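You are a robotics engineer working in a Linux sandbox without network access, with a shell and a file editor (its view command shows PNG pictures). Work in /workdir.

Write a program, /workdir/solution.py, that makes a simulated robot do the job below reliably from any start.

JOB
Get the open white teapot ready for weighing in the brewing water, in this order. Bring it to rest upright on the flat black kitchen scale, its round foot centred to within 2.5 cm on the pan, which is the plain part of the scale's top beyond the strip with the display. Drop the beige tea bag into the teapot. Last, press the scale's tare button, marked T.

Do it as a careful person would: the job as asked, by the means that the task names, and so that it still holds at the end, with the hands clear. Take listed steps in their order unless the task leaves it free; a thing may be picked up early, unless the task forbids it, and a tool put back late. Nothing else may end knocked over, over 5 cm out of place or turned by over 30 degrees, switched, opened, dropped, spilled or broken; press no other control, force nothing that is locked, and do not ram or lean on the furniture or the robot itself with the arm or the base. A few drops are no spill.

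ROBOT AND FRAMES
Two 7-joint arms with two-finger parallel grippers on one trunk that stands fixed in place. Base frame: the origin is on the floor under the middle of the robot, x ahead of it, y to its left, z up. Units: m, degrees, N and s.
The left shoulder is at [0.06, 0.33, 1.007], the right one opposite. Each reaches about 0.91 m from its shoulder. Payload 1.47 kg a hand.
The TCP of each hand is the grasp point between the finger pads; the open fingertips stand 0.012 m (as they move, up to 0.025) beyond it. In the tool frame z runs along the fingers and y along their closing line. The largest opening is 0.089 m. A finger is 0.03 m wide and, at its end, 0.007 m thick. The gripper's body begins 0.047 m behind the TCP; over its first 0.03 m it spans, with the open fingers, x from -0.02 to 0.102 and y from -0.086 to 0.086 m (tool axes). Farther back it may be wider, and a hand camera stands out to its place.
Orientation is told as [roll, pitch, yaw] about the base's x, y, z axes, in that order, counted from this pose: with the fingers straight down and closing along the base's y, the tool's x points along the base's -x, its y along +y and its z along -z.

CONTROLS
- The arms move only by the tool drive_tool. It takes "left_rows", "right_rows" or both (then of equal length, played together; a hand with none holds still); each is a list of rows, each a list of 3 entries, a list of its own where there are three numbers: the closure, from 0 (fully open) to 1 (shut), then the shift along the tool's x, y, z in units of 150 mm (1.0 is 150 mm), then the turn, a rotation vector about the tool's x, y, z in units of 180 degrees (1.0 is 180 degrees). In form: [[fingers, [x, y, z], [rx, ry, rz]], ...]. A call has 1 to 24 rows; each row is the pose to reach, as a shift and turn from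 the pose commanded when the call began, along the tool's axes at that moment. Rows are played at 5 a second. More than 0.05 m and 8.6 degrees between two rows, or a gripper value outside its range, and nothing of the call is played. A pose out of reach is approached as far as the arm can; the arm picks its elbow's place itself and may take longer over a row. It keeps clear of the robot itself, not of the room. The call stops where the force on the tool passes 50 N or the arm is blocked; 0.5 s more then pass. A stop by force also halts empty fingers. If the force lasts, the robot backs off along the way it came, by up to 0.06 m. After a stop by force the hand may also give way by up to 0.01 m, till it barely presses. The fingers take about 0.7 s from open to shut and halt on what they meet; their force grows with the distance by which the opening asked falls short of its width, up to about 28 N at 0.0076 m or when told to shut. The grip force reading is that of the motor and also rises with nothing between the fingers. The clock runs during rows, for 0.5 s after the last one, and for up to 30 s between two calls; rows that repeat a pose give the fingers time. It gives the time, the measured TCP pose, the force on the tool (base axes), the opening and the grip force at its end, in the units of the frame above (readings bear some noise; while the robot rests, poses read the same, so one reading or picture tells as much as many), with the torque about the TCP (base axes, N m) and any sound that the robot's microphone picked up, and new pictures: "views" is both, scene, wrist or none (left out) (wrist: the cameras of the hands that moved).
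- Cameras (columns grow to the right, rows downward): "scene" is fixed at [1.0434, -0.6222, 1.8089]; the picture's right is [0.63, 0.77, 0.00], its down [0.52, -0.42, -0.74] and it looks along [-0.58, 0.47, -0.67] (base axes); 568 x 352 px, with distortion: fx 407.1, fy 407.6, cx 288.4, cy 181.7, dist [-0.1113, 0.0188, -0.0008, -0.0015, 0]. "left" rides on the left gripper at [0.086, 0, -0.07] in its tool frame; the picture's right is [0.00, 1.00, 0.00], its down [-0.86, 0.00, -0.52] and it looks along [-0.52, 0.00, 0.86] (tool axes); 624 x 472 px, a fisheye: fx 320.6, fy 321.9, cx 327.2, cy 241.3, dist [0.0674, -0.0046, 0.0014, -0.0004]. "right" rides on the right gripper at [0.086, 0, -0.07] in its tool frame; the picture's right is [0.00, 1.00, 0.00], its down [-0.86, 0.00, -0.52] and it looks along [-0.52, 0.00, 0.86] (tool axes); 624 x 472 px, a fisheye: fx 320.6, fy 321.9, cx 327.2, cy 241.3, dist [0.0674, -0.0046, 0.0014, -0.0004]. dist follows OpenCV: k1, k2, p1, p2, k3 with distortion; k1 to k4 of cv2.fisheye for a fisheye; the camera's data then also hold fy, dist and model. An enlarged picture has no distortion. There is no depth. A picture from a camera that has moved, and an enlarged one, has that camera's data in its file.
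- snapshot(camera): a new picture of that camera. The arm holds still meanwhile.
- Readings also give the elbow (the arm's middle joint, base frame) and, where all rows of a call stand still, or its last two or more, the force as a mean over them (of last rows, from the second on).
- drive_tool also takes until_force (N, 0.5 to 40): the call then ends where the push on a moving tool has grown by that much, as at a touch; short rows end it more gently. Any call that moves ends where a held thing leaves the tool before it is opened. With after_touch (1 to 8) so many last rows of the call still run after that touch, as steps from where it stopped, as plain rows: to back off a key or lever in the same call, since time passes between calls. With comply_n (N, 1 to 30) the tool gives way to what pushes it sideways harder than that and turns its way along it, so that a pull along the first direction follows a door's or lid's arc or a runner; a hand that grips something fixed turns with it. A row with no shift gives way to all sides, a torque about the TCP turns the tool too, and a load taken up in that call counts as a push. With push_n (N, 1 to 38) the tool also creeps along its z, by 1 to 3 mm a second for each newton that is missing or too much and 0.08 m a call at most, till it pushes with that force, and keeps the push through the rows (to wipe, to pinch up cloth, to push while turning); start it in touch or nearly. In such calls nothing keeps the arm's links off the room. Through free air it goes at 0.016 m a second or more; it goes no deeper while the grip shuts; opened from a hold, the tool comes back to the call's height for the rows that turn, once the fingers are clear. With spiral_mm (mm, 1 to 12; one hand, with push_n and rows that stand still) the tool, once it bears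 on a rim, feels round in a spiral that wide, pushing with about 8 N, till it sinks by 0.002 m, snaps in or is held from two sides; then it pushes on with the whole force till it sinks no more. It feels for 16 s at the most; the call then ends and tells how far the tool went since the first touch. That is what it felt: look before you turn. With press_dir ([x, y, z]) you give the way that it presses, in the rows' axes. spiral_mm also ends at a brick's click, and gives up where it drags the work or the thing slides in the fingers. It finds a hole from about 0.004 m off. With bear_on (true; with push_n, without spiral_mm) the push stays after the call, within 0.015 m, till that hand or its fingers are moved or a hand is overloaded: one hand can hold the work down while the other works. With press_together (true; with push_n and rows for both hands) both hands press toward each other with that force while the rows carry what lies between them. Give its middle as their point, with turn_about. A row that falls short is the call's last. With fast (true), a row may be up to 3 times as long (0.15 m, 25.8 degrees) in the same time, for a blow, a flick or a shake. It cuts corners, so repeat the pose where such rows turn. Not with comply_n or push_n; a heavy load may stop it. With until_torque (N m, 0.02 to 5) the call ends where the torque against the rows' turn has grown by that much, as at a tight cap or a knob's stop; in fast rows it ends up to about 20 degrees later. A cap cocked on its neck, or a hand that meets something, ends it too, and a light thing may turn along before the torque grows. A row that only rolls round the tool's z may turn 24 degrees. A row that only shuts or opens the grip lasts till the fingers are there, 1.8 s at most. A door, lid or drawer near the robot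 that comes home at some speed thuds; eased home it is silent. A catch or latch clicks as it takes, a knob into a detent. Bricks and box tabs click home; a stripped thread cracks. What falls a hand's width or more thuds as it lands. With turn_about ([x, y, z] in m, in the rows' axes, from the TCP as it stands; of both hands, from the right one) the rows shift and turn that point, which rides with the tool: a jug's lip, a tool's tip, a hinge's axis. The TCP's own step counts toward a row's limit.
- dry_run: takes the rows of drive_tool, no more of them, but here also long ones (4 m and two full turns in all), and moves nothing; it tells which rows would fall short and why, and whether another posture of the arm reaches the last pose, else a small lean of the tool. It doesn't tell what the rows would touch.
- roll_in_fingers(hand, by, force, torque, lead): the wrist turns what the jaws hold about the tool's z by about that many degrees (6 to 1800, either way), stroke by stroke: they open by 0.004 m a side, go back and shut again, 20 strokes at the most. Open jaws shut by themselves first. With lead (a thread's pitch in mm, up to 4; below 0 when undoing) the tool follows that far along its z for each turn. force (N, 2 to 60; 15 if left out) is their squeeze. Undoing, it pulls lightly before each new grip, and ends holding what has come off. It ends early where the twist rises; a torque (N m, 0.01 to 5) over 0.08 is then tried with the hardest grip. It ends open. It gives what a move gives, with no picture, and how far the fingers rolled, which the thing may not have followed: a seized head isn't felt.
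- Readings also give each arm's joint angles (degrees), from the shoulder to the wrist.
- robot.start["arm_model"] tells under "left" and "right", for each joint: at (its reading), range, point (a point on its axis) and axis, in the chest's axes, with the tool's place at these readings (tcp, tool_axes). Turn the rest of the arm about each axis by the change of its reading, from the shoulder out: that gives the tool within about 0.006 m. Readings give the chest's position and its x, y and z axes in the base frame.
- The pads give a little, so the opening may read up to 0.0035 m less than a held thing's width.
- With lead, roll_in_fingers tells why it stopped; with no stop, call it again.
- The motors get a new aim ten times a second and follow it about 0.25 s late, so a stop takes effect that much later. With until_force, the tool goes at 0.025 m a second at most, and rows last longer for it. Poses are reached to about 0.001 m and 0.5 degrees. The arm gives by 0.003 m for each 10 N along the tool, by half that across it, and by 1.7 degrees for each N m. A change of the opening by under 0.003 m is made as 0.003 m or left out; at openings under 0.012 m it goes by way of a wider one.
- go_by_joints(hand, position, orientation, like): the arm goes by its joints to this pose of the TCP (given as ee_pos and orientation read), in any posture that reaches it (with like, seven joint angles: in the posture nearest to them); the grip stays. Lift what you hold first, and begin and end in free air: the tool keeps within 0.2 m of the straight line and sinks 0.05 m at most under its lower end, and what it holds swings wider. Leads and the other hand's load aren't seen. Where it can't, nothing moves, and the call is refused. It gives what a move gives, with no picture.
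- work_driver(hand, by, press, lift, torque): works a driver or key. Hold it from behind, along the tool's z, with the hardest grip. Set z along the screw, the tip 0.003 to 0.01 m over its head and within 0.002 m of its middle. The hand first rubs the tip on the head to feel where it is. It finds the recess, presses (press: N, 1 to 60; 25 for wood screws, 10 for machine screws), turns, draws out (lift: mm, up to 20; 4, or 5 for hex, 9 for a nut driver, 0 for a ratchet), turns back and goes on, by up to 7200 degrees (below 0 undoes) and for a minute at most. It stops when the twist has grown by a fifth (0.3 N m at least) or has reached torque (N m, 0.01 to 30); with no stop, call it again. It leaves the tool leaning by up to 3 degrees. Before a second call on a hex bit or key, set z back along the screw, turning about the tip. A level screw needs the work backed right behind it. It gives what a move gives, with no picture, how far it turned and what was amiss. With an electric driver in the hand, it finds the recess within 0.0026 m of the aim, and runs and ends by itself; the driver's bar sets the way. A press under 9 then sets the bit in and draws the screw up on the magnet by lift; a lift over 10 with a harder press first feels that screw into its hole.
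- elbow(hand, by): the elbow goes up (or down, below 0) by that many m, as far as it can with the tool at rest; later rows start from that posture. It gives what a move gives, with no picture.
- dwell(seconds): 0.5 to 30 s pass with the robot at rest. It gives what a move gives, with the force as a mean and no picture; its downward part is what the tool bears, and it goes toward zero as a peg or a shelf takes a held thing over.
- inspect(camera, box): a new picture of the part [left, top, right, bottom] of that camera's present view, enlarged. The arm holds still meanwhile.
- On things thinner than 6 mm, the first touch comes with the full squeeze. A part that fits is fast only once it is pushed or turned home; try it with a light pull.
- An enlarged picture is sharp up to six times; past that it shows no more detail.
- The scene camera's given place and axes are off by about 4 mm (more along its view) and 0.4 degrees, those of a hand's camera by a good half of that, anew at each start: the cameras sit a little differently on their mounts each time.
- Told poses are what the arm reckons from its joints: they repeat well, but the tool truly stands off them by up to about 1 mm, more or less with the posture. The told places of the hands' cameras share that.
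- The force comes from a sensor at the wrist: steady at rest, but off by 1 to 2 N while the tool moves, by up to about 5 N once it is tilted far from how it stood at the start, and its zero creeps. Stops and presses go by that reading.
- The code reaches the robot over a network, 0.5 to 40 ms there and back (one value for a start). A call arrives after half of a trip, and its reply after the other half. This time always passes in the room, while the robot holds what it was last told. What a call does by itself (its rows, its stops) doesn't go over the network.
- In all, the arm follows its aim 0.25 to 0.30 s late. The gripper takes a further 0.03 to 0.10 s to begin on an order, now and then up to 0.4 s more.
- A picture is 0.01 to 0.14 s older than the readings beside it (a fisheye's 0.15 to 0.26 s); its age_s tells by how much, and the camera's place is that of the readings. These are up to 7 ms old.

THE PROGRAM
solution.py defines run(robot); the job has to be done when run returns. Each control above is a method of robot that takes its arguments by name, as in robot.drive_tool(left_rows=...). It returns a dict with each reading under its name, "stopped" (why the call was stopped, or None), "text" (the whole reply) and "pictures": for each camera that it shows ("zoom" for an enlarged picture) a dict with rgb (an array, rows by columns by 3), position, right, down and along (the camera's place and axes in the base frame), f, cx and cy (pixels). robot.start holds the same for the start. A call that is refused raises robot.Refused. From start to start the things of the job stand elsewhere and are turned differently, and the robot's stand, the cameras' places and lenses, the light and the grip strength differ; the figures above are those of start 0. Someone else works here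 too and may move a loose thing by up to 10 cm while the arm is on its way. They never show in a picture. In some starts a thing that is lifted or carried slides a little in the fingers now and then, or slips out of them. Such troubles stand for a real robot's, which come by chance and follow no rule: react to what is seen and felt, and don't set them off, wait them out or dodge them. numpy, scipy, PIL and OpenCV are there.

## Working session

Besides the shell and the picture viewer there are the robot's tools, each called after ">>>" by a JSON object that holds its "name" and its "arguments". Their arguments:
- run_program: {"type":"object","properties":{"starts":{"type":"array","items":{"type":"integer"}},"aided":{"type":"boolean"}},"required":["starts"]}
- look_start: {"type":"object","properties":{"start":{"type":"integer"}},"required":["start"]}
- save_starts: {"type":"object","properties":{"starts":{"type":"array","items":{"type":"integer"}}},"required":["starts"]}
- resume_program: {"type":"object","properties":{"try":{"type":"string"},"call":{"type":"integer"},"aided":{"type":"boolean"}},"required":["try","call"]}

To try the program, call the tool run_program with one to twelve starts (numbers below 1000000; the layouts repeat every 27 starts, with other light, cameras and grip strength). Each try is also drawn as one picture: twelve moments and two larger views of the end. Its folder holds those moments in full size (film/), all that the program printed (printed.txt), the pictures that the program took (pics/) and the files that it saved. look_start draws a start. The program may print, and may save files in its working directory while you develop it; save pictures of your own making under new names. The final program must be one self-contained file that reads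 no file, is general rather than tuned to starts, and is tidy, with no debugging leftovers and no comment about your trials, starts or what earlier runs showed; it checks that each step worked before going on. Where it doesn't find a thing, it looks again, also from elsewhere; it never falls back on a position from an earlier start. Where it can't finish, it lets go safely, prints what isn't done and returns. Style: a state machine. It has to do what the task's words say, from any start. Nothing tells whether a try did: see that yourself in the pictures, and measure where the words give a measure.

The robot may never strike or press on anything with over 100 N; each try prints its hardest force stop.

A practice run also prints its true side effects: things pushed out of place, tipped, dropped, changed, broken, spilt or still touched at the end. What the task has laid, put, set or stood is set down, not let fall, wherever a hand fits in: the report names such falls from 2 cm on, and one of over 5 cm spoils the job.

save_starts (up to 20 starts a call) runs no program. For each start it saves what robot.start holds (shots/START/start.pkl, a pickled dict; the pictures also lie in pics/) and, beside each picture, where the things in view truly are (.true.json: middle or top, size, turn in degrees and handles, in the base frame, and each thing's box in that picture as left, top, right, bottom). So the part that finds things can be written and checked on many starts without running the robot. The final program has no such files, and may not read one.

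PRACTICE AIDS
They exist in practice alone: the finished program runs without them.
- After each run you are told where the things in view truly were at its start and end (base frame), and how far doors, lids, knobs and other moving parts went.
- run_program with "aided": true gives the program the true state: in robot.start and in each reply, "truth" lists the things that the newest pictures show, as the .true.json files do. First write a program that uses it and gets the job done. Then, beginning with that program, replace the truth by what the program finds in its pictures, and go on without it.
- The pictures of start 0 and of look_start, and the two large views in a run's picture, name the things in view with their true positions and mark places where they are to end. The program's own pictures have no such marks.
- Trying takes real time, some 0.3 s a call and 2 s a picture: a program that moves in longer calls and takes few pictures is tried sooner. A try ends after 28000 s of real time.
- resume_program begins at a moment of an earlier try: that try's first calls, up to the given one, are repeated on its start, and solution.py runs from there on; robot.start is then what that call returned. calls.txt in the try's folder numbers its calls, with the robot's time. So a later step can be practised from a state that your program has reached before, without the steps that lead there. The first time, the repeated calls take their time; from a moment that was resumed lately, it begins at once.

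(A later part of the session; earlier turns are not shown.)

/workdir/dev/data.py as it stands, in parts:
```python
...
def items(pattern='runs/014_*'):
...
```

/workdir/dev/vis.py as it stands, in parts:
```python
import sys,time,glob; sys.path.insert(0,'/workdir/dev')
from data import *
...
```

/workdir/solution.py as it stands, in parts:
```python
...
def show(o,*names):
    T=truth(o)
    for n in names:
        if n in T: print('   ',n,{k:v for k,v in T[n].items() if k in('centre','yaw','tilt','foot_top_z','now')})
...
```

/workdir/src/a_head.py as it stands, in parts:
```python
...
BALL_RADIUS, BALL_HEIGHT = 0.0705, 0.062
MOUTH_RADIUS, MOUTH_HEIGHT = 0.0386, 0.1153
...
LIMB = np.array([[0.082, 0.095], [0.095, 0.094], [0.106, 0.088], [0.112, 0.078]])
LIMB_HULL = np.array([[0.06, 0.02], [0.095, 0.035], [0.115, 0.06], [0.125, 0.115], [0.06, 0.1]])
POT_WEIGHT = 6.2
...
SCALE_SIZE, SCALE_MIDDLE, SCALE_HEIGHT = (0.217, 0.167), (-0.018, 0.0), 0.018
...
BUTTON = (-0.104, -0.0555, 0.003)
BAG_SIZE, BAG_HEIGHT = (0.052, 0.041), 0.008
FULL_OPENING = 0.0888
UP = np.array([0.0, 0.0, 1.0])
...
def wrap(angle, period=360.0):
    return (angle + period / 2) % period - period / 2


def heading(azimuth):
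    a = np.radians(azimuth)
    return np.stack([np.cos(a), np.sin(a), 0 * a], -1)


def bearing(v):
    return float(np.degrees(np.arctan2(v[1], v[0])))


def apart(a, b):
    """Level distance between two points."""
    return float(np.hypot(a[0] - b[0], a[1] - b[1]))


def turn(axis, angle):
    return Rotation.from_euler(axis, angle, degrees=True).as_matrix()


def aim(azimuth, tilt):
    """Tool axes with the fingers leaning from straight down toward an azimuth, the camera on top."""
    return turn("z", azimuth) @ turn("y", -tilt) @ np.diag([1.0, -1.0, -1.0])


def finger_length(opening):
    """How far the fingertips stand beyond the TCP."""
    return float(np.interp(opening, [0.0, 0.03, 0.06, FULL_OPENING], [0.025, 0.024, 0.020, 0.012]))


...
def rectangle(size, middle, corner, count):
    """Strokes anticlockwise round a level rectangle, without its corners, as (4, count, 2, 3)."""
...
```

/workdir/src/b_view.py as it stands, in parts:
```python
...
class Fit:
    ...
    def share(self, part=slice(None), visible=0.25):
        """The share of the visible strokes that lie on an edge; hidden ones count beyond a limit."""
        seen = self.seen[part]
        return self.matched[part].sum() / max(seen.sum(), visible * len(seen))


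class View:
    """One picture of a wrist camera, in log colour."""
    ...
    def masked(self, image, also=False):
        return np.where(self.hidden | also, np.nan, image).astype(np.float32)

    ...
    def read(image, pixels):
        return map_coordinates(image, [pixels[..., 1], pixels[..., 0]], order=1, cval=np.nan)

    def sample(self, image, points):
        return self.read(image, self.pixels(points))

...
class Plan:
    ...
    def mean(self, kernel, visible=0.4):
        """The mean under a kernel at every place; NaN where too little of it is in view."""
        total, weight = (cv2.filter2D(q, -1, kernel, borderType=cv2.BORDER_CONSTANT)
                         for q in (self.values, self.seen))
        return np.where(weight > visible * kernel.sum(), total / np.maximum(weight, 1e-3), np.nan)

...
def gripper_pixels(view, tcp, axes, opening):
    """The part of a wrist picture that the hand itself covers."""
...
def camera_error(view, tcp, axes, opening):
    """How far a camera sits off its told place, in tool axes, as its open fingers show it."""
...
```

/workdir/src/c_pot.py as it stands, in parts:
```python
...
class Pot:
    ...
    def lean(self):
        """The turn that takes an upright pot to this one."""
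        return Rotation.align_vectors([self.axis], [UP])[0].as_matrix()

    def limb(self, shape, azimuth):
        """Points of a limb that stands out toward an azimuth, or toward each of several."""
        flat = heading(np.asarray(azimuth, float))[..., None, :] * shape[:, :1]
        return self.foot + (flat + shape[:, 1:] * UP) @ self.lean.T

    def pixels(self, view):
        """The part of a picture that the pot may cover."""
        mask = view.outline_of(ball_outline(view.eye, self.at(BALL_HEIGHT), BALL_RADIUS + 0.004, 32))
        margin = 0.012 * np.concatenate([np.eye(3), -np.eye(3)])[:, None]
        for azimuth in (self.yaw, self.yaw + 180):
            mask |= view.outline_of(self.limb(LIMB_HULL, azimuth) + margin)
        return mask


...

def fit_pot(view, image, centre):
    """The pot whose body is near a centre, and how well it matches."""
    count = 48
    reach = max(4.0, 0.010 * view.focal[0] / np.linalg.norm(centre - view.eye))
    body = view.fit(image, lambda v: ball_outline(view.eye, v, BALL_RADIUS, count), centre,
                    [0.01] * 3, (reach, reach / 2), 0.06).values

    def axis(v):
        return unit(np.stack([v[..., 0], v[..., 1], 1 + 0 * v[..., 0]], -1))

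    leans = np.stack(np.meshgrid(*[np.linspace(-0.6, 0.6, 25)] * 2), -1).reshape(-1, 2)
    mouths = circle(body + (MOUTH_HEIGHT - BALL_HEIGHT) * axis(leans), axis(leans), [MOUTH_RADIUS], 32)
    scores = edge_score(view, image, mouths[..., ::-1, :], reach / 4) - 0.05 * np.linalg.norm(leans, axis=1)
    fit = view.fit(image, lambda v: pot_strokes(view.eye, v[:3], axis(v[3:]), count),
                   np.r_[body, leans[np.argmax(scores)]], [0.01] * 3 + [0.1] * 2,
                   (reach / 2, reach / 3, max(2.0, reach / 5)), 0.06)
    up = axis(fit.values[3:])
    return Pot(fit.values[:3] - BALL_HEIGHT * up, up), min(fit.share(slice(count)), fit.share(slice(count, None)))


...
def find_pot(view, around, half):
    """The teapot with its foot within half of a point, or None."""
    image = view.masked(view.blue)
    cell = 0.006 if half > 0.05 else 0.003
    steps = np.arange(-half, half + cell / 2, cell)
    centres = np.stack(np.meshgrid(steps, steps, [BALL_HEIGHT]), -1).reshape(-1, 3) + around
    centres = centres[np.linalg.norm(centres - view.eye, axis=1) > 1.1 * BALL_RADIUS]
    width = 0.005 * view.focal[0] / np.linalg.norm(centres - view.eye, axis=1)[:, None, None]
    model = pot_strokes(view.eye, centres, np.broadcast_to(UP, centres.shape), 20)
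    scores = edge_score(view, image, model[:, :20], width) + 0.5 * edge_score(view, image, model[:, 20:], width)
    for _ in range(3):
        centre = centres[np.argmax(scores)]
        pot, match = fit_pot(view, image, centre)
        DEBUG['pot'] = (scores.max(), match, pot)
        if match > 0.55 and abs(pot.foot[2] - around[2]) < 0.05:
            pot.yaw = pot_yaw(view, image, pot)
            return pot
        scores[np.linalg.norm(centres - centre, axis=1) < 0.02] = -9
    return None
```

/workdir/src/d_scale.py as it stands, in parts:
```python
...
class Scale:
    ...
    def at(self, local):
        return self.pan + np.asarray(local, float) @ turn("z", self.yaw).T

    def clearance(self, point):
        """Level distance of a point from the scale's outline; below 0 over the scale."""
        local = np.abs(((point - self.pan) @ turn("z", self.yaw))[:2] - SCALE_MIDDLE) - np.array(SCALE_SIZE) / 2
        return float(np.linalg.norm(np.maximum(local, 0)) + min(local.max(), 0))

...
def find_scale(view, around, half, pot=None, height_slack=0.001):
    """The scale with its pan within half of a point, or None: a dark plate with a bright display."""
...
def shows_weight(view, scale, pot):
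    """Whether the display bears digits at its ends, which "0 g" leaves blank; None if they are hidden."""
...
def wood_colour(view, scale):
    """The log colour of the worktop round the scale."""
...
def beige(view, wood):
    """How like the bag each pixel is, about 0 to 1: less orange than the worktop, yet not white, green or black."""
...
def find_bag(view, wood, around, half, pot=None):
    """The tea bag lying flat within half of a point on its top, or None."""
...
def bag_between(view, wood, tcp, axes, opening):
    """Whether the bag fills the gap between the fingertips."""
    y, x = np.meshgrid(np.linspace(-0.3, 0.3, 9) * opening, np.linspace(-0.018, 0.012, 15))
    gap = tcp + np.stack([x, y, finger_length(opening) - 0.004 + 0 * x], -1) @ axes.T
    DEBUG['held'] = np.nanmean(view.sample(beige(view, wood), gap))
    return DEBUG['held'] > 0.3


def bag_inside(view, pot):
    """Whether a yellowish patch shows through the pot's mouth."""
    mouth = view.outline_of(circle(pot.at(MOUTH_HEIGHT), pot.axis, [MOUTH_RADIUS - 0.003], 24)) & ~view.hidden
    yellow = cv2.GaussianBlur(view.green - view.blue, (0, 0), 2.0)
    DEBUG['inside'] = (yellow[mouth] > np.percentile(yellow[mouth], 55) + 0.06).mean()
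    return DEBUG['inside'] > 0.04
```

```bash
cd /workdir && python - <<'EOF'
s=open('src/c_pot.py').read()
s=s.replace('def fit_pot(view, image, centre):\n    """The pot whose body is near a centre, and how well it matches."""\n    count = 48\n','def fit_pot(view, centre, visible=0.25):\n    """The pot whose body is near a centre, or None; visible is the least share of it that must show."""\n    image, count = view.masked(view.blue), 48\n')
s=s.replace('''    return Pot(fit.values[:3] - BALL_HEIGHT * up, up), min(fit.share(slice(count)), fit.share(slice(count, None)))
''','''    pot = Pot(fit.values[:3] - BALL_HEIGHT * up, up)
    DEBUG['pot'] = (fit.share(slice(count), visible), fit.share(slice(count, None), visible), pot)
    return pot if min(fit.share(part, visible) for part in (slice(count), slice(count, None))) > 0.55 else None
''')
s=s.replace('''        pot, match = fit_pot(view, image, centre)
        DEBUG['pot'] = (scores.max(), match, pot)
        if match > 0.55 and abs(pot.foot[2] - around[2]) < 0.05:''','''        pot = fit_pot(view, centre)
        if pot and abs(pot.foot[2] - around[2]) < 0.05:''')
s=s.replace('''    def pixels(self, view):
        """The part of a picture that the pot may''','''    def distance(self, points):
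        """How near a set of points comes to the pot."""
        limbs = self.limb(np.vstack([LIMB, LIMB_HULL[1:4]]), [self.yaw, self.yaw + 180]).reshape(-1, 3)
        return min(np.linalg.norm(points - self.at(BALL_HEIGHT), axis=1).min() - BALL_RADIUS,
                   np.linalg.norm(points[:, None] - limbs, axis=2).min() - 0.01)

    def pixels(self, view):
        """The part of a picture that the pot may''')
open('src/c_pot.py','w').write(s)
EOF
cat > src/f_arm.py <<'EOF'


# ---------------------------------------------------------------- the arms

class Trouble(Exception):
    """A move ended otherwise than planned."""


class Stuck(Exception):
    """The job can't go on."""


def hand_points(tcp, axes, opening):
    """Points on the fingers and the gripper's body, to judge the room round a pose."""
    tip, pad = finger_length(opening), opening / 2
    fingers = [(x, side * (pad + out), tip - back) for x in (-0.015, 0.015) for side in (1, -1)
               for out, back in ((0.007, 0.0), (0.009, 0.02), (0.016, 0.04), (0.028, 0.06))]
    body = itertools.product((-0.025, 0.02), (-0.07, -0.035, 0, 0.035, 0.07), (-0.047, -0.08, -0.12))
    camera = itertools.product((0.06, 0.102), (-0.03, 0, 0.03), (-0.047, -0.08))
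    return tcp + np.array([*fingers, *body, *camera]) @ axes.T


def by_fingertips(point, axes, opening):
    """The TCP that puts the lower corners of the leaning fingertips at a point."""
    return point - axes @ [-0.015, 0.0, finger_length(opening)]


class Arm:
    """One arm with its gripper and wrist camera."""

    REST_AXES = np.diag([-1.0, 1.0, -1.0])

    def __init__(self, robot, name):
        self.robot, self.name = robot, name
        self.side = 1 if name == "left" else -1
        self.shoulder = np.array(robot.start["chest position"]) + [0.06, 0.33 * self.side, 0.0]
        self.opening = FULL_OPENING
        self.camera_shift = None
        self.reply = robot.start
        self.sync()

    def reading(self, what):
        return self.reply[f"{self.name}_{what}"]

    @property
    def width(self):
        return self.reading("gripper_width")

    @property
    def lift(self):
        """The upward force on the tool."""
        return self.reading("contact_force")[2]

    def sync(self):
        self.tcp = np.array(self.reading("ee_pos"), float)
        self.axes = turn("xyz", self.reading("orientation")) @ self.REST_AXES

    def toward(self, point):
        return bearing(point - self.shoulder)

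    def move(self, tcp=None, axes=None, opening=None, step=0.04, swing=7.0, hold=0, until_force=None):
        """Goes straight to a pose, step m and swing degrees a row. True if a touch ended it early."""
        tcp = self.tcp if tcp is None else np.array(tcp, float)
        axes = self.axes if axes is None else axes
        self.opening = self.opening if opening is None else opening
        limit = {} if until_force is None else {"until_force": until_force}
        while True:
            shift = (tcp - self.tcp) @ self.axes
            twist = Rotation.from_matrix(self.axes.T @ axes).as_rotvec()
            needed = max(1, int(np.ceil(max(np.linalg.norm(shift) / step, np.degrees(np.linalg.norm(twist)) / swing))))
            count = min(needed, 24 - hold)
            shares = [k / needed for k in range(1, count + 1)] + [1.0] * (hold if count == needed else 0)
            closure = float(np.clip(1 - self.opening / FULL_OPENING, 0, 1))
            rows = [[closure, (k * shift / 0.15).tolist(), (k * twist / np.pi).tolist()] for k in shares]
            self.reply = self.robot.drive_tool(**{f"{self.name}_rows": rows}, views="none", **limit)
            self.tcp = self.tcp + self.axes @ shift * shares[-1]
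            self.axes = self.axes @ Rotation.from_rotvec(twist * shares[-1]).as_matrix()
            stop = self.reply["stopped"]
            if stop or "out of reach" in self.reply["text"]:
                self.sync()
                if stop and until_force and "as much as was asked" in self.reply["text"]:
                    return True
                if stop or np.linalg.norm(self.tcp - tcp) > 0.005:
                    raise Trouble(f"the {self.name} arm stopped short: {stop or 'out of reach'}")
                return False
            if count == needed:
                return False

    def back_off(self, distance, **how):
        self.move(self.tcp - distance * self.axes[:, 2], **how)

    def rise(self, height):
        if self.tcp[2] < height:
            self.move([self.tcp[0], self.tcp[1], height])

    def unfold(self, tcp, axes):
        """Goes to a pose by the joints, into a posture with room to roll the wrist either way."""
        angles = Rotation.from_matrix(axes @ self.REST_AXES).as_euler("xyz", degrees=True)
        posture = [-12.0 * self.side, -20.0, 0.0, 110.0, 0.0, 55.0, -5.0 * self.side]
        self.reply = self.robot.go_by_joints(hand=self.name, position=[float(v) for v in tcp],
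                                             orientation=angles.tolist(), like=posture)
        self.sync()

    def rest(self, seconds=0.6):
        self.reply = self.robot.dwell(seconds=seconds)
        self.sync()

    def look(self):
        """A picture taken at rest, with the hand masked out."""
        self.rest()
        picture = self.robot.snapshot(camera=self.name)["pictures"][self.name]
        if self.camera_shift is None and self.width > FULL_OPENING - 0.002:
            self.camera_shift = camera_error(View(picture), self.tcp, self.axes, self.width)
        view = View(picture, 0.0 if self.camera_shift is None else self.axes @ self.camera_shift)
        view.hidden |= gripper_pixels(view, self.tcp, self.axes, self.width)
        return view
EOF
cat > src/g_job.py <<'EOF'


# ---------------------------------------------------------------- the job

WORKTOP_GUESSES = (0.90, 0.95, 0.85)
LOOKOUT_X, LOOKOUT_Z = 0.50, 1.20
LOOKOUT_Y = {"left": 0.24, "right": -0.15}
OTHER_LOOKOUTS = ((-0.06, 0.10, 0.0, 0.0), (0.0, -0.08, 0.03, -15.0), (-0.04, 0.14, 0.05, 20.0))
POT_REACH = 0.77
CARRY_GAP = 0.016
CENTRED, CENTRED_AT_WORST = 0.012, 0.020
RIM_OPENING = 0.023
BAG_SQUEEZE = 0.007
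TRIES = {"survey": 12, "reach_for_pot": 14, "reach_for_bag": 8, "press_tare": 4, "recover": 6}


def rim_pose(pot, azimuth, tilt):
    """The tool's pose with the far side of the rim between its fingers, one over the other.

    At a tilt of 45 degrees the pads lie flat on the pot's shoulder and carry it level.
    """
    axes = pot.lean @ aim(azimuth, tilt) @ turn("z", 90)
    return pot.foot + pot.lean @ (0.041 * heading(azimuth) + 0.112 * UP) - 0.003 * axes[:, 2], axes


class Job:
    """The state machine. Each state is a method that returns the next state, or None at the end."""

    def __init__(self, robot):
        self.arms = [Arm(robot, "right"), Arm(robot, "left")]
        self.robot = robot
        self.arm = self.arms[1]
        self.scale = self.pot = self.bag = self.goal = None
        self.wood = {}
        self.holding = None
        self.azimuth = self.empty_lift = 0.0
        self.placings = 0
        self.pot_placed = self.bag_dropped = self.tared = False

    def run(self):
        state, visits = self.unfold, Counter()
        while state:
            name = state.__name__
            visits[name] += 1
            try:
                if visits[name] > TRIES.get(name, 20):
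                    raise Stuck(f"too many tries at {name}")
                state = state()
            except (Trouble, self.robot.Refused) as trouble:
                print(f"{name}: {trouble}")
                state = self.recover
            except Stuck as reason:
                print(f"Giving up: {reason}.")
                state = None
        self.finish()

    # ---- helpers

    def other(self, arm):
        return self.arms[1 - self.arms.index(arm)]

    def nearest(self, point):
        return min(self.arms, key=lambda arm: apart(arm.shoulder, point))

    def lookout(self, arm, back=0.0, out=0.0, up=0.0, swing=0.0):
        """A pose in front of the worktop from which the hand's camera overlooks it."""
        return (np.array([LOOKOUT_X + back, LOOKOUT_Y[arm.name] + out * arm.side, LOOKOUT_Z + up]),
                aim((swing - 8) * arm.side, 45))

    def withdraw(self, arm, *offsets):
        """Takes an empty hand up, clear of the things, and to a lookout."""
        if self.scale:
            arm.rise(self.scale.worktop + 0.2)
        arm.move(*self.lookout(arm, *offsets), FULL_OPENING)

    def make_way(self, arm):
        """Puts a hand out to its side, with its camera still on the work."""
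        self.withdraw(arm, -0.08, 0.18, -0.03, -22.0)

    def search(self, what, find, first):
        """Looks with each hand, from one lookout after another, till find sees its thing."""
        for offsets in ((), *OTHER_LOOKOUTS):
            for arm in (first, self.other(first)):
                self.withdraw(arm, *offsets)
                view = arm.look()
                found = find(arm, view, np.array([view.eye[0] + 0.2, view.eye[1], 0.0]))
                if found:
                    return found
        raise Stuck(f"the {what} is nowhere to be seen")

    def note_scale(self, arm, view, half=0.12):
        """Brings the scale's place up to date from a picture. True if the picture shows it."""
        scale = find_scale(view, self.scale.pan, half, self.pot)
        if scale:
            self.scale = scale
        return scale is not None

    def wood_seen_by(self, arm, view):
        if arm.name not in self.wood:
            self.wood[arm.name] = wood_colour(view, self.scale)
        return self.wood[arm.name]

    def pot_offset(self):
        return apart(self.pot.foot, self.scale.pan)

    def press_pose(self):
        """The arm and tool axes that leave most room to the pot at the button, and that room."""
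        button, options = self.scale.at(BUTTON), []
        for arm in self.arms:
            for swing in (8, -10, 25, -25):
                axes = aim(arm.toward(button) - swing * arm.side, 45)
                room = self.pot.distance(hand_points(by_fingertips(button, axes, 0.0), axes, 0.0))
                if apart(arm.shoulder, button) < POT_REACH + 0.04:
                    options.append((min(room, 0.02) - 1e-4 * abs(swing - 8), arm, axes, room))
        if not options:
            raise Stuck("the tare button is out of reach")
        return max(options, key=lambda option: option[0])[1:]

    def pot_stands_well(self):
        """Upright in the pan's middle, with room for a finger at the button."""
        limit = CENTRED if self.placings < 3 and not self.bag_dropped else CENTRED_AT_WORST
        on_pan = abs(self.pot.foot[2] - self.scale.pan[2]) < 0.009
        return on_pan and self.pot.tilt < 6 and self.pot_offset() < limit and self.press_pose()[2] > 0.004

    def inspect_pot(self, arm):
        """Looks at the pot and the scale from above. The picture, or None if one of them is missing."""
        azimuth = arm.toward(self.pot.foot)
        arm.rise(self.scale.worktop + 0.2)
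        arm.move(self.pot.foot - 0.045 * heading(azimuth) + 0.23 * UP, aim(azimuth, 45), FULL_OPENING)
        view = arm.look()
        pot = find_pot(view, self.pot.foot, 0.13)
        if pot is None:
            return None
        self.pot = pot
        return view if self.note_scale(arm, view) else None

    # ---- states: finding the things

    def unfold(self):
        for arm in self.arms:
            arm.unfold(*self.lookout(arm))
        return self.survey

    def survey(self):
        def scale_in(arm, view, around):
            heights = [self.scale.worktop] if self.scale else WORKTOP_GUESSES
            for height in heights:
                pot = find_pot(view, around + height * UP, 0.4)
                scale = find_scale(view, around + (height + SCALE_HEIGHT) * UP, 0.35, pot, 0.001 if self.scale else 0.03)
                if scale:
                    return scale
            return None

        for arm in self.arms:
            self.withdraw(arm)
        self.scale = self.search("scale", scale_in, self.arms[1])
        self.pot = self.search("teapot", lambda arm, view, around: find_pot(view, around + self.scale.worktop * UP, 0.4),
                               self.nearest(self.pot.foot) if self.pot else self.arms[0])
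        return self.check_pot if self.pot_offset() < CENTRED_AT_WORST else self.reach_for_pot

    # ---- states: the teapot

    def plan_carry(self):
        """The hand nearest to the scale takes the pot there; beyond its reach the other brings it closer."""
        arm = self.nearest(self.scale.pan)
        if apart(arm.shoulder, self.pot.foot) < POT_REACH + (0.01 if arm is self.arm else 0.0):
            return arm, self.scale.pan
        corners = self.scale.at(rectangle(SCALE_SIZE, SCALE_MIDDLE, 0.0, 1)).reshape(-1, 3)
        beside = arm.side * ((arm.side * corners[:, 1]).min() - 0.105)
        return self.other(arm), np.array([corners[:, 0].min() + 0.055, beside, self.scale.worktop])

    def carry_azimuths(self, arm, goal):
        """The fingers' azimuths at the pot and at the goal: along the arm, turning the pot little."""
        here, there = arm.toward(self.pot.foot), arm.toward(goal)
        here += np.clip((there - here) / 2, -10, 10)
        return here, there + np.clip(here - there, -10, 10)

    def reach_for_pot(self):
        """Brings the fingers over the rim, looking again at each stop till the pot stays put."""
        self.pot_placed = self.tared = False
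        arm, self.goal = self.plan_carry()
        self.arm = arm
        self.make_way(self.other(arm))
        arm.rise(self.pot.foot[2] + 0.2)
        standoff = 0.15
        for _ in range(6):
            self.azimuth = self.carry_azimuths(arm, self.goal)[0]
            tcp, axes = rim_pose(self.pot, self.azimuth, 35)
            arm.move(tcp - standoff * axes[:, 2], axes, RIM_OPENING)
            pot = find_pot(arm.look(), self.pot.foot, 0.15)
            if pot is None:
                if standoff > 0.1:
                    break
                standoff = 0.15
                continue
            if pot.tilt < 5:
                pot.axis = UP
            if standoff < 0.1:
                pot.yaw = self.pot.yaw
            moved = np.linalg.norm(pot.foot - self.pot.foot)
            self.pot = pot
            if self.plan_carry()[0] is not arm:
                return self.reach_for_pot
            if standoff < 0.1 and moved < 0.006:
                return self.grip_pot
            if moved > 0.02:
                arm.rise(pot.foot[2] + 0.2)
            standoff = 0.06 if moved < 0.02 else 0.15
        return self.survey

    def grip_pot(self):
        arm, pot = self.arm, self.pot
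        self.empty_lift = arm.lift
        tcp, axes = rim_pose(pot, self.azimuth, 35)
        arm.move(tcp - 0.055 * axes[:, 2], axes)
        if arm.move(tcp, step=0.01, until_force=4) and np.linalg.norm(arm.tcp - tcp) > 0.004:
            arm.back_off(0.06, step=0.01)
            return self.reach_for_pot
        self.holding = "pot"
        arm.move(*rim_pose(pot, self.azimuth, 40), 0.014, swing=2)
        arm.move(*rim_pose(pot, self.azimuth, 45), 0.0, swing=2, hold=3)
        if not 0.003 < arm.width < 0.011:
            self.release_pot()
            return self.reach_for_pot
        return self.carry_pot

    def held_pot(self):
        """Checks by width and weight that the pot hangs in the hand, and sees how it hangs."""
        arm = self.arm
        view = arm.look()
        if arm.width < 0.003 or self.empty_lift - arm.lift < 0.45 * POT_WEIGHT:
            raise Trouble("the teapot doesn't hang in the fingers")
        seen = fit_pot(view, self.pot.at(BALL_HEIGHT), 0.1)
        if seen and np.linalg.norm(seen.foot - self.pot.foot) < 0.04:
            self.pot = Pot(seen.foot, seen.axis, self.pot.yaw)

    def carry_to(self, foot, swing=0.0, level=False, **how):
        """Moves the held pot's foot to a place, turning it about the vertical or setting it level."""
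        arm, pot = self.arm, self.pot
        change = turn("z", swing) @ (pot.lean.T if level else np.eye(3))
        before = arm.tcp, arm.axes
        try:
            return arm.move(foot + change @ (arm.tcp - pot.foot), change @ arm.axes, swing=3, **how)
        finally:
            change = arm.axes @ before[1].T
            self.pot = Pot(arm.tcp + change @ (pot.foot - before[0]), change @ pot.axis,
                           pot.yaw + bearing(change[:, 0]))

    def hover(self, point, floor):
        """The foot's place over a point with its lowest edge a small gap above a floor."""
        return np.array([point[0], point[1], floor + CARRY_GAP + 0.04 * np.sin(np.radians(self.pot.tilt))])

    def carry_pot(self):
        """Carries the pot just above what is under it, so that a slip does no harm."""
        arm, onto_scale = self.arm, self.arm is self.nearest(self.scale.pan)
        near_scale = self.scale.clearance(self.pot.foot) < 0.075
        floor = self.scale.pan[2] if near_scale else self.scale.worktop
        self.carry_to(self.hover(self.pot.foot, floor), level=True, step=0.005)
        self.held_pot()
        if onto_scale and not near_scale:
            path = np.linspace(self.pot.foot, self.scale.pan, 40)
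            edge = next(point for point in path if self.scale.clearance(point) < 0.075)
            self.carry_to(self.hover(edge, floor), step=0.02)
            self.held_pot()
            floor = self.scale.pan[2]
        if onto_scale:
            self.check_scale_from(self.other(arm))
            self.goal = self.scale.pan
        self.carry_to(self.hover(self.pot.foot, floor), level=self.pot.tilt > 4, step=0.006)
        swing = self.goal_swing() if onto_scale else self.carry_azimuths(arm, self.goal)[1] - self.azimuth
        self.carry_to(self.hover(self.goal, floor), swing, step=0.02)
        self.held_pot()
        self.carry_to(self.hover(self.goal, floor), level=self.pot.tilt > 4, step=0.006)
        self.set_pot_down()
        self.placings += onto_scale
        return self.check_pot if onto_scale else self.reach_for_pot

    def check_scale_from(self, arm):
        """A look from afar, which only counts if the scale has plainly been moved."""
        scale = find_scale(arm.look(), self.scale.pan, 0.12, self.pot)
        if scale and apart(scale.pan, self.scale.pan) > 0.015:
            self.scale = scale

    def goal_swing(self):
        """The least turn of the pot that suits the arm and keeps handle and spout off the button."""
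        there = self.arm.toward(self.goal)
        button = bearing(self.scale.at(BUTTON) - self.scale.pan)

        def cost(swing):
            crowding = max(0.0, 25 - abs(wrap(self.pot.yaw + swing - button, 180.0)))
            strain = max(0.0, abs(self.azimuth + swing - there) - 10)
            return 3 * crowding + strain * (1 + strain / 20) + 0.1 * abs(swing)

        return float(min(np.arange(-60, 61), key=cost))

    def set_pot_down(self):
        """Lowers the pot till its weight is taken over, then lets go."""
        depth = self.pot.foot[2] - self.scale.worktop + 0.012
        if not self.carry_to(self.pot.foot - depth * UP, step=0.003, until_force=5):
            print("No touch felt under the teapot.")
        self.release_pot()

    def release_pot(self):
        """Opens while steepening the fingers, which keeps the knuckles off the rim, and draws them out."""
        arm = self.arm
        for opening, steepen in ((0.014, 4), (0.020, 5)):
            arm.move(axes=arm.axes @ turn("x", steepen), opening=opening, swing=1.5, hold=1)
        self.holding = None
        arm.back_off(0.06, step=0.01)
        arm.back_off(0.04)

    def check_pot(self):
        self.arm = self.nearest(self.scale.pan)
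        self.make_way(self.other(self.arm))
        view = self.inspect_pot(self.arm)
        if view is None:
            return self.survey
        self.bag_dropped = bag_inside(view, self.pot)
        self.pot_placed = self.pot_stands_well()
        if not self.pot_placed:
            return self.reach_for_pot
        return self.press_tare if self.bag_dropped else self.seek_bag

    # ---- states: the tea bag

    def bag_in(self, arm, view, around, half):
        """The bag near a point, on the worktop or on the scale."""
        for floor in (self.scale.worktop, self.scale.pan[2]):
            bag = find_bag(view, self.wood_seen_by(arm, view), np.r_[around[:2], floor + BAG_HEIGHT], half, self.pot)
            if bag and (self.scale.clearance(bag.middle) < 0) == (floor > self.scale.worktop):
                return bag
        return None

    def seek_bag(self):
        self.bag = self.search("tea bag", lambda arm, view, around: self.bag_in(arm, view, around, 0.35), self.arm)
        return self.reach_for_bag

    def bag_grip(self, arm):
        """Tool axes and the bag's width between the fingers: along the arm, and clear of the pot."""
        options = []
        for quarter, tilt in itertools.product(range(4), (40, 55, 30)):
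            azimuth, width = self.bag.yaw + 90 * quarter, BAG_SIZE[1 - quarter % 2]
            swing, axes = abs(wrap(azimuth - arm.toward(self.bag.middle))), aim(azimuth, tilt)
            tcp = by_fingertips(self.bag.middle - BAG_HEIGHT * UP, axes, width + 0.02)
            room = self.pot.distance(hand_points(tcp, axes, width + 0.02))
            if swing < 75:
                options.append((min(room, 0.012) - 1e-4 * (swing + abs(tilt - 40)), axes, width, room))
        _, axes, width, room = max(options, key=lambda option: option[0])
        if room < 0:
            raise Stuck("the tea bag lies too close to the teapot to be taken")
        return axes, width

    def reach_for_bag(self):
        """Brings the open fingers over the bag, looking again at each stop till it stays put."""
        arm = self.arm = self.nearest(self.bag.middle)
        self.make_way(self.other(arm))
        close = False
        for _ in range(6):
            axes, width = self.bag_grip(arm)
            if close:
                arm.move(by_fingertips(self.bag.middle, axes, width) - 0.065 * axes[:, 2], axes, width + 0.022)
            else:
                arm.move(self.bag.middle + [-0.14, 0.0, 0.24], aim(0, 40), FULL_OPENING)
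            bag = self.bag_in(arm, arm.look(), self.bag.middle, 0.13)
            if bag is None:
                if not close:
                    break
                close = False
                continue
            moved, turned = apart(bag.middle, self.bag.middle), abs(wrap(bag.yaw - self.bag.yaw, 180.0))
            self.bag = bag
            if close and moved < 0.008 and turned < 10:
                return self.grip_bag
            close = moved < 0.02
        return self.seek_bag

    def holds_bag(self, view):
        arm = self.arm
        return bag_between(view, self.wood[arm.name], arm.tcp, arm.axes, arm.width)

    def grip_bag(self):
        """Feels for the surface beside the bag and pinches it lightly; a full squeeze would tear it."""
        arm = self.arm
        axes, width = self.bag_grip(arm)
        under = by_fingertips(self.bag.middle - BAG_HEIGHT * UP, axes, arm.opening)
        arm.move(under + 0.02 * UP, axes, step=0.015)
        if not arm.move(under - 0.01 * UP, step=0.003, until_force=3) or arm.tcp[2] > under[2] + 0.007:
            arm.back_off(0.06)
            return self.reach_for_bag
        pinch = width - BAG_SQUEEZE
        grown = finger_length(pinch) - finger_length(arm.opening)
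        arm.move(arm.tcp + 0.0015 * UP - grown * axes[:, 2])
        arm.move(opening=pinch, hold=3)
        self.holding = "bag"
        arm.move(arm.tcp + 0.01 * UP, step=0.01)
        arm.back_off(0.05, step=0.02)
        return self.drop_bag if self.holds_bag(arm.look()) else self.lost_bag

    def drop_bag(self):
        arm = self.arm
        azimuth = arm.toward(self.pot.foot)
        axes = aim(azimuth, 45)
        arm.move([arm.tcp[0], arm.tcp[1], self.pot.foot[2] + 0.17], axes, step=0.03)
        view = arm.look()
        if not self.holds_bag(view):
            return self.lost_bag
        pot = find_pot(view, self.pot.foot, 0.13)
        if pot and apart(pot.foot, self.pot.foot) > 0.015:
            raise Trouble("the teapot has been moved")
        mouth = by_fingertips(self.pot.foot + (MOUTH_HEIGHT + 0.006) * UP, axes, arm.opening)
        arm.move(mouth + 0.03 * UP, step=0.03)
        arm.move(mouth, step=0.01, until_force=4)
        arm.move(opening=arm.opening + 0.022, hold=4)
        self.holding = None
        arm.back_off(0.04)
        return self.check_pot

    def lost_bag(self):
        print("The tea bag isn't in the fingers.")
        self.holding = None
        return self.check_pot

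    # ---- states: the tare button

    def read_scale(self, arm, axes):
        """Looks at the button and the display from close by. Whether a weight shows, or None."""
        button = self.scale.at(BUTTON)
        arm.move(by_fingertips(button, axes, 0.0) - 0.10 * axes[:, 2] + 0.05 * UP, axes, FULL_OPENING)
        arm.rest(1.5)
        view = arm.look()
        pot = find_pot(view, self.pot.foot, 0.13)
        if pot is None or apart(pot.foot, self.pot.foot) > 0.008 or not self.note_scale(arm, view, 0.02):
            raise Trouble("the teapot and the scale aren't where they were")
        return shows_weight(view, self.scale, pot)

    def press_tare(self):
        arm, axes, _ = self.press_pose()
        self.arm = arm
        self.make_way(self.other(arm))
        self.read_scale(arm, axes)
        top = by_fingertips(self.scale.at(BUTTON), axes, 0.0)
        arm.move(top - 0.015 * axes[:, 2] + 0.03 * UP, opening=0.0, hold=3)
        arm.move(top + 0.008 * UP, step=0.015, hold=1)
        arm.move(top - 0.014 * UP, step=0.002, until_force=8)
        clicked = "click" in arm.reply["text"]
        arm.move(top - 0.015 * axes[:, 2] + 0.03 * UP, step=0.015)
        weight = self.read_scale(arm, axes)
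        self.tared = clicked if weight is None else not weight
        return None if self.tared else self.press_tare

    # ---- states: trouble and the end

    def put_bag_down(self):
        arm = self.arm
        if self.holds_bag(arm.look()):
            axes, width = self.bag_grip(arm)
            under = by_fingertips(self.bag.middle - BAG_HEIGHT * UP, axes, arm.opening)
            arm.move(under - 0.1 * axes[:, 2], axes)
            arm.move(under + 0.02 * UP)
            arm.move(under, step=0.003, until_force=3)
            arm.move(opening=width + 0.02, hold=3)
            arm.back_off(0.06)
        self.holding = None

    def let_go(self):
        """Sets down what a hand still holds."""
        arm = self.arm
        arm.rest()
        if self.holding == "bag":
            self.put_bag_down()
        elif self.holding == "pot" and arm.width > 0.003 and self.empty_lift - arm.lift > 0.45 * POT_WEIGHT:
            self.set_pot_down()
        elif self.holding == "pot":
            self.release_pot()
        else:
            arm.back_off(0.03, step=0.01)

    def recover(self):
        self.let_go()
        return self.survey

    def finish(self):
        try:
            if not self.tared:
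                self.let_go()
            for arm in (self.arm, self.other(self.arm)):
                self.withdraw(arm)
        except (Trouble, Stuck, self.robot.Refused) as trouble:
            print(f"The hands could not be withdrawn: {trouble}")
        steps = {"teapot centred on the scale": self.pot_placed, "tea bag in the teapot": self.bag_dropped,
                 "tare pressed": self.tared}
        missing = [step for step, done in steps.items() if not done]
        print("Not done: " + "; ".join(missing) if missing else "Done: " + "; ".join(steps))


def run(robot):
    Job(robot).run()
EOF
cat > dev/trace.py <<'EOF'

# ---- development trace
import pickle, builtins, io, traceback
class Log:
    def __init__(s,robot):
        s._r=robot; s.start=robot.start; s.Refused=robot.Refused; s._n=0; s._log={}; s.t=0
    def __getattr__(s,name):
        f=getattr(s._r,name)
        def g(**kw):
            s._n+=1
            o=f(**kw); s.t=o.get('t',s.t)
            s._log[s._n]=dict(call=name,**{k:v for k,v in o.items() if k!='pictures'})
            if o.get('stopped') and 'as much as' not in o['text']: print('!! stop',s._n,o['text'].split('\n')[-1])
            if o.get('heard'): print('heard',s._n,o['heard'])
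            return o
        return g
_run=run
def _fmt(r):
    if isinstance(r,Pot): return f"pot {np.round(r.foot,4)} tilt {r.tilt:.1f} yaw {r.yaw:.0f}"
    if isinstance(r,Scale): return f"scale {np.round(r.pan,4)} yaw {r.yaw:.1f}"
    if isinstance(r,Bag): return f"bag {np.round(r.middle,4)} yaw {r.yaw:.1f}"
    if isinstance(r,np.ndarray): return str(np.round(r,4))
    return str(r)
def run(robot):
    L=Log(robot); buf=io.StringIO(); keep=[]; seq=[]
    def note(*a): buf.write(f"[{L._n} {L.t}] "+' '.join(str(x) for x in a)+'\n')
    def p2(*a,**k): note(*a); keep.append(' '.join(str(x) for x in a)[:200])
    G=globals(); G['print']=p2
    def wrapf(name,key=None):
        f=G[name]
        def g(*a,**k):
            DEBUG.pop(key,None); r=f(*a,**k); d=DEBUG.get(key)
            note('   ',name,_fmt(r),'' if d is None else np.round(d[:2] if isinstance(d,tuple) else d,2)); return r
        G[name]=g
    for n,k in (('find_pot','pot'),('find_scale','scale'),('find_bag','bag'),('shows_weight','ink'),('bag_between','held'),('bag_inside','inside'),('camera_error',None)): wrapf(n,k)
    def wrapm(name,state):
        f=getattr(Job,name)
        def g(self,*a,**k):
            if state: note('STATE',name); seq.append(name)
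            r=f(self,*a,**k)
            if not state: note('   ',name,_fmt(self.pot),'lift %.1f w %.4f'%(self.arm.lift-self.empty_lift,self.arm.width),np.round(DEBUG.get('pot',(0,0))[:2],2))
            return r
        g.__name__=name; setattr(Job,name,g)
    for n in 'survey reach_for_pot grip_pot carry_pot check_pot seek_bag reach_for_bag grip_bag drop_bag lost_bag press_tare recover'.split(): wrapm(n,True)
    for n in ('held_pot','set_pot_down'): wrapm(n,False)
    if 'HOOK' in G: G['HOOK'](L)
    try: _run(L)
    except Exception: p2(traceback.format_exc()[-190:]); buf.write(traceback.format_exc())
    finally:
        pickle.dump(L._log,open('log.pkl','wb')); open('full.txt','w').write(buf.getvalue()); builtins.print(' '.join(seq)); builtins.print('\n'.join(keep[:10]))
EOF
cat > build.sh <<'EOF'
#!/bin/bash
# build.sh dev [extra] | final
cd /workdir
if [ "$1" = final ]; then cat src/[a-g]_*.py | grep -v "^ *DEBUG\[" > solution.py
else (cat src/[a-g]_*.py; echo "DEBUG = {}"; cat dev/trace.py $2) > solution.py; fi
python -m py_compile solution.py && wc -l solution.py
EOF
chmod +x build.sh
python - <<'EOF'
s=open('/workdir/src/d_scale.py').read()
s=s.replace("""    DEBUG['held'] = np.nanmean(view.sample(beige(view, wood), gap))
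    return DEBUG['held'] > 0.3""","""    likeness = np.nanmean(view.sample(beige(view, wood), gap))
    DEBUG['held'] = likeness
    return likeness > 0.45""")
s=s.replace("""    DEBUG['inside'] = (yellow[mouth] > np.percentile(yellow[mouth], 55) + 0.06).mean()
    return DEBUG['inside'] > 0.04""","""    patch = (yellow[mouth] > np.percentile(yellow[mouth], 55) + 0.06).mean()
    DEBUG['inside'] = patch
    return patch > 0.04""")
open('/workdir/src/d_scale.py','w').write(s)
import numpy as np
exec(open('/workdir/src/a_head.py').read())
import sys; sys.path.insert(0,'/workdir/dev'); import lib0
print(np.abs(aim(20,40)-lib0.aim(20,40)).max())
R=aim(-20,45)@turn('z',90); print(np.degrees(np.arccos(-(R@turn('x',5))[2,2])))
EOF
./build.sh dev
```

```text
1.1102230246251565e-16
50.00000000000001
1167 solution.py
```

```bash
cd /workdir && sed -i 's/arm.axes @ turn("x", steepen)/arm.axes @ turn("x", -steepen)/' src/g_job.py && ./build.sh dev
```

```text
1167 solution.py
```

>>> {"name": "run_program", "arguments": {"starts": [0,4], "aided": true}}

```text
start 0: the program ran to its end; ended at 123 s after 89 calls; force stops 0; side effects: none; picture: runs/015_start0/film.png
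truly, at the start (base frame, m): teapot middle [0.719, -0.074, 0.969], turned -180.0 degrees; kitchen scale pan top [0.778, 0.13, 0.928], turned -92.0 degrees; tea bag middle [0.7, 0.32, 0.915]; kitchen scale tare button middle [0.672, 0.078, 0.929], slid to -0.0 (shut 0.0, open 0.002)
truly, at the end (base frame, m): teapot middle [0.778, 0.129, 0.987], turned 178.0 degrees; kitchen scale pan top [0.778, 0.13, 0.928], turned -92.0 degrees; tea bag middle [0.768, 0.129, 0.941]; teapot top [0.774, 0.129, 0.936], turned 178.0 degrees; kitchen scale tare button middle [0.672, 0.078, 0.929], slid to -0.0 (shut 0.0, open 0.002); large cup button middle [0.788, 0.344, 1.09], slid to -0.0 (shut 0.0, open 0.002); small cup button middle [0.788, 0.37, 1.09], slid to -0.0 (shut 0.0, open 0.002); power button middle [0.788, 0.452, 1.09], slid to -0.0 (shut 0.0, open 0.002); coffee machine lid middle [0.842, 0.4, 1.145], turned to -0.0 degrees (shut 0.0, open 100.0); kitchen scale middle [0.76, 0.13, 0.919], turned -92.0 degrees; dishwasher program dial middle [0.641, 0.194, 0.777], turned to 0.0 degrees (shut 0.0, open 240.0)
truly, parts that move: kitchen scale tare button slides from 0 (shut) to 2 (open) mm: -0 at the start, -0 to 0.6 on the way, -0 at the end; large cup button slides from 0 (shut) to 2 (open) mm: -0 at the start, -0 to -0 on the way, -0 at the end; small cup button slides from 0 (shut) to 2 (open) mm: -0 at the start, -0 to -0 on the way, -0 at the end; coffee machine lid turns from 0 (shut) to 100 (open) degrees: -0 at the start, -0 to -0 on the way, -0 at the end; dishwasher program dial turns from 0 (shut) to 240 (open) degrees: 0 at the start, 0 to 0 on the way, 0 at the end; power button slides from 0 (shut) to 2 (open) mm: -0 at the start, -0 to -0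 on the way, -0 at the end; microwave power dial turns from 0 (shut) to 180 (open) degrees: 180 at the start, 180 to 180 on the way, 180 at the end; microwave timer dial turns from 0 (shut) to 300 (open) degrees: 0 at the start, 0 to 0 on the way, 0 at the end
survey reach_for_pot grip_pot carry_pot check_pot seek_bag reach_for_bag grip_bag drop_bag check_pot press_tare
heard 81 click
Done: teapot centred on the scale; tea bag in the teapot; tare pressed

start 4: the program ran to its end; ended at 157 s after 114 calls; force stops 0; side effects: none; picture: runs/015_start4/film.png
truly, at the start (base frame, m): teapot middle [0.668, -0.191, 0.969], turned -180.0 degrees; kitchen scale pan top [0.728, 0.129, 0.928], turned -92.0 degrees; tea bag middle [0.65, 0.32, 0.915]; kitchen scale tare button middle [0.622, 0.078, 0.929], slid to -0.0 (shut 0.0, open 0.002); large cup button middle [0.738, 0.344, 1.09], slid to -0.0 (shut 0.0, open 0.002)
truly, at the end (base frame, m): teapot middle [0.731, 0.131, 0.987], turned 179.0 degrees; kitchen scale pan top [0.728, 0.129, 0.928], turned -92.0 degrees; tea bag middle [0.722, 0.143, 0.941]; teapot top [0.727, 0.131, 0.936], turned 179.0 degrees; kitchen scale tare button middle [0.622, 0.078, 0.929], slid to -0.0 (shut 0.0, open 0.002); large cup button middle [0.738, 0.344, 1.09], slid to -0.0 (shut 0.0, open 0.002); small cup button middle [0.738, 0.37, 1.09], slid to -0.0 (shut 0.0, open 0.002); power button middle [0.738, 0.452, 1.09], slid to -0.0 (shut 0.0, open 0.002); coffee machine lid middle [0.792, 0.4, 1.145], turned to -0.0 degrees (shut 0.0, open 100.0); kitchen scale middle [0.71, 0.13, 0.919], turned -92.0 degrees; drip tray middle [0.804, 0.4, 0.936], turned -90.0 degrees; dishwasher program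 dial middle [0.591, 0.194, 0.777], turned to 0.0 degrees (shut 0.0, open 240.0)
truly, parts that move: kitchen scale tare button slides from 0 (shut) to 2 (open) mm: -0 at the start, -0 to 0.8 on the way, -0 at the end; large cup button slides from 0 (shut) to 2 (open) mm: -0 at the start, -0 to -0 on the way, -0 at the end; small cup button slides from 0 (shut) to 2 (open) mm: -0 at the start, -0 to -0 on the way, -0 at the end; power button slides from 0 (shut) to 2 (open) mm: -0 at the start, -0 to -0 on the way, -0 at the end; coffee machine lid turns from 0 (shut) to 100 (open) degrees: -0 at the start, -0 to -0 on the way, -0 at the end; dishwasher program dial turns from 0 (shut) to 240 (open) degrees: 0 at the start, 0 to 0 on the way, 0 at the end; microwave power dial turns from 0 (shut) to 180 (open) degrees: 180 at the start, 180 to 180 on the way, 180 at the end; microwave timer dial turns from 0 (shut) to 300 (open) degrees: 0 at the start, 0 to 0 on the way, 0 at the end
survey reach_for_pot grip_pot carry_pot reach_for_pot grip_pot carry_pot check_pot seek_bag reach_for_bag grip_bag drop_bag check_pot press_tare
heard 106 click
Done: teapot centred on the scale; tea bag in the teapot; tare pressed
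```

```bash
cd /workdir && cut -c1-130 runs/015_start4/full.txt
```

```text
[2 6.4] STATE survey
[7 9.8]     camera_error [-0.0024  0.0009  0.0025] 
[7 9.8]     find_pot None [0.47 0.58]
[7 9.8]     find_scale scale [0.7262 0.1325 0.9315] yaw -1.6 [2.59 1.  ]
[10 13.8]     camera_error [-0.0014  0.0001 -0.0006] 
[10 13.8]     find_pot pot [ 0.6657 -0.1889  0.9096] tilt 1.1 yaw 0 [0.96 1.  ]
[10 13.8] STATE reach_for_pot
[14 19.8]     find_pot pot [ 0.6645 -0.1878  0.9105] tilt 1.0 yaw -2 [0.89 1.  ]
[17 22.3]     find_pot pot [ 0.6643 -0.1883  0.9099] tilt 0.2 yaw -2 [0.82 1.  ]
[17 22.3] STATE grip_pot
[21 28.8] STATE carry_pot
[24 31.3]     held_pot pot [ 0.6595 -0.1887  0.9298] tilt 1.8 yaw -2 lift -6.0 w 0.0065 [0.87 0.83]
[28 35.9]     held_pot pot [ 0.652  -0.0585  0.9324] tilt 2.1 yaw -2 lift -6.0 w 0.0065 [0.87 0.83]
[34 45.8]     set_pot_down pot [ 0.6528 -0.0577  0.9123] tilt 2.0 yaw -2 lift 0.1 w 0.0200 [0.87 0.83]
[34 45.8] STATE reach_for_pot
[39 55.1]     find_pot pot [ 0.6565 -0.0596  0.9102] tilt 1.1 yaw -2 [0.93 1.  ]
[42 57.7]     find_pot pot [ 0.6551 -0.0593  0.9104] tilt 0.4 yaw -6 [0.84 1.  ]
[42 57.7] STATE grip_pot
[46 64.9] STATE carry_pot
[49 67.4]     held_pot pot [ 0.6511 -0.0574  0.9284] tilt 2.2 yaw -2 lift -5.7 w 0.0060 [1.   0.83]
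[52 69.5]     held_pot pot [ 0.6646 -0.025   0.9301] tilt 2.2 yaw -2 lift -6.4 w 0.0060 [1.   0.83]
[54 70.7]     find_scale None 
[58 76.7]     held_pot pot [0.7258 0.1341 0.9513] tilt 2.0 yaw -2 lift -6.5 w 0.0060 [1. 1.]
[64 86.4]     set_pot_down pot [0.726  0.1324 0.9293] tilt 1.8 yaw -2 lift -0.5 w 0.0200 [1. 1.]
[64 86.4] STATE check_pot
[68 92.4]     find_pot pot [0.7271 0.1309 0.9273] tilt 0.2 yaw 0 [0.88 1.  ]
[68 92.4]     find_scale scale [0.7278 0.1297 0.9302] yaw -1.8 [2.07 1.  ]
[68 92.4]     bag_inside False 0.0
[68 92.4] STATE seek_bag
[71 96.9]     find_bag bag [0.6493 0.3198 0.9202] yaw 19.7 [0.91 1.  ]
[71 96.9] STATE reach_for_bag
[75 101.1]     find_bag bag [0.6498 0.3203 0.9202] yaw 20.0 [0.91 1.  ]
[78 104.3]     find_bag bag [0.649  0.3192 0.9202] yaw 21.4 [0.88 0.95]
[78 104.3] STATE grip_bag
[86 114.3]     bag_between True 0.59
[86 114.3] STATE drop_bag
[89 117.3]     bag_between True 0.98
[89 117.3]     find_pot pot [0.727  0.1319 0.9283] tilt 0.3 yaw 2 [0.88 1.  ]
[93 125.7] STATE check_pot
[98 129.3]     find_pot pot [0.7275 0.1308 0.9271] tilt 0.4 yaw 0 [0.88 1.  ]
[98 129.3]     find_scale scale [0.7278 0.1295 0.9297] yaw -2.1 [2.09 1.  ]
[98 129.3]     bag_inside True 0.27
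[98 129.3] STATE press_tare
[103 139.0]     find_pot pot [0.7255 0.1327 0.9276] tilt 0.2 yaw -2 [0.9 1. ]
[103 139.0]     find_scale scale [0.7251 0.1302 0.9299] yaw -2.1 [2.57 1.  ]
[103 139.0]     shows_weight True [0.65]
[106 146.2] heard 106 click
[111 151.9]     find_pot pot [0.7253 0.1328 0.9279] tilt 0.1 yaw -2 [0.92 1.  ]
[111 151.9]     find_scale scale [0.725  0.1304 0.9302] yaw -2.1 [2.57 1.  ]
[111 151.9]     shows_weight False [0.04]
[114 157.4] Done: teapot centred on the scale; tea bag in the teapot; tare pressed
```

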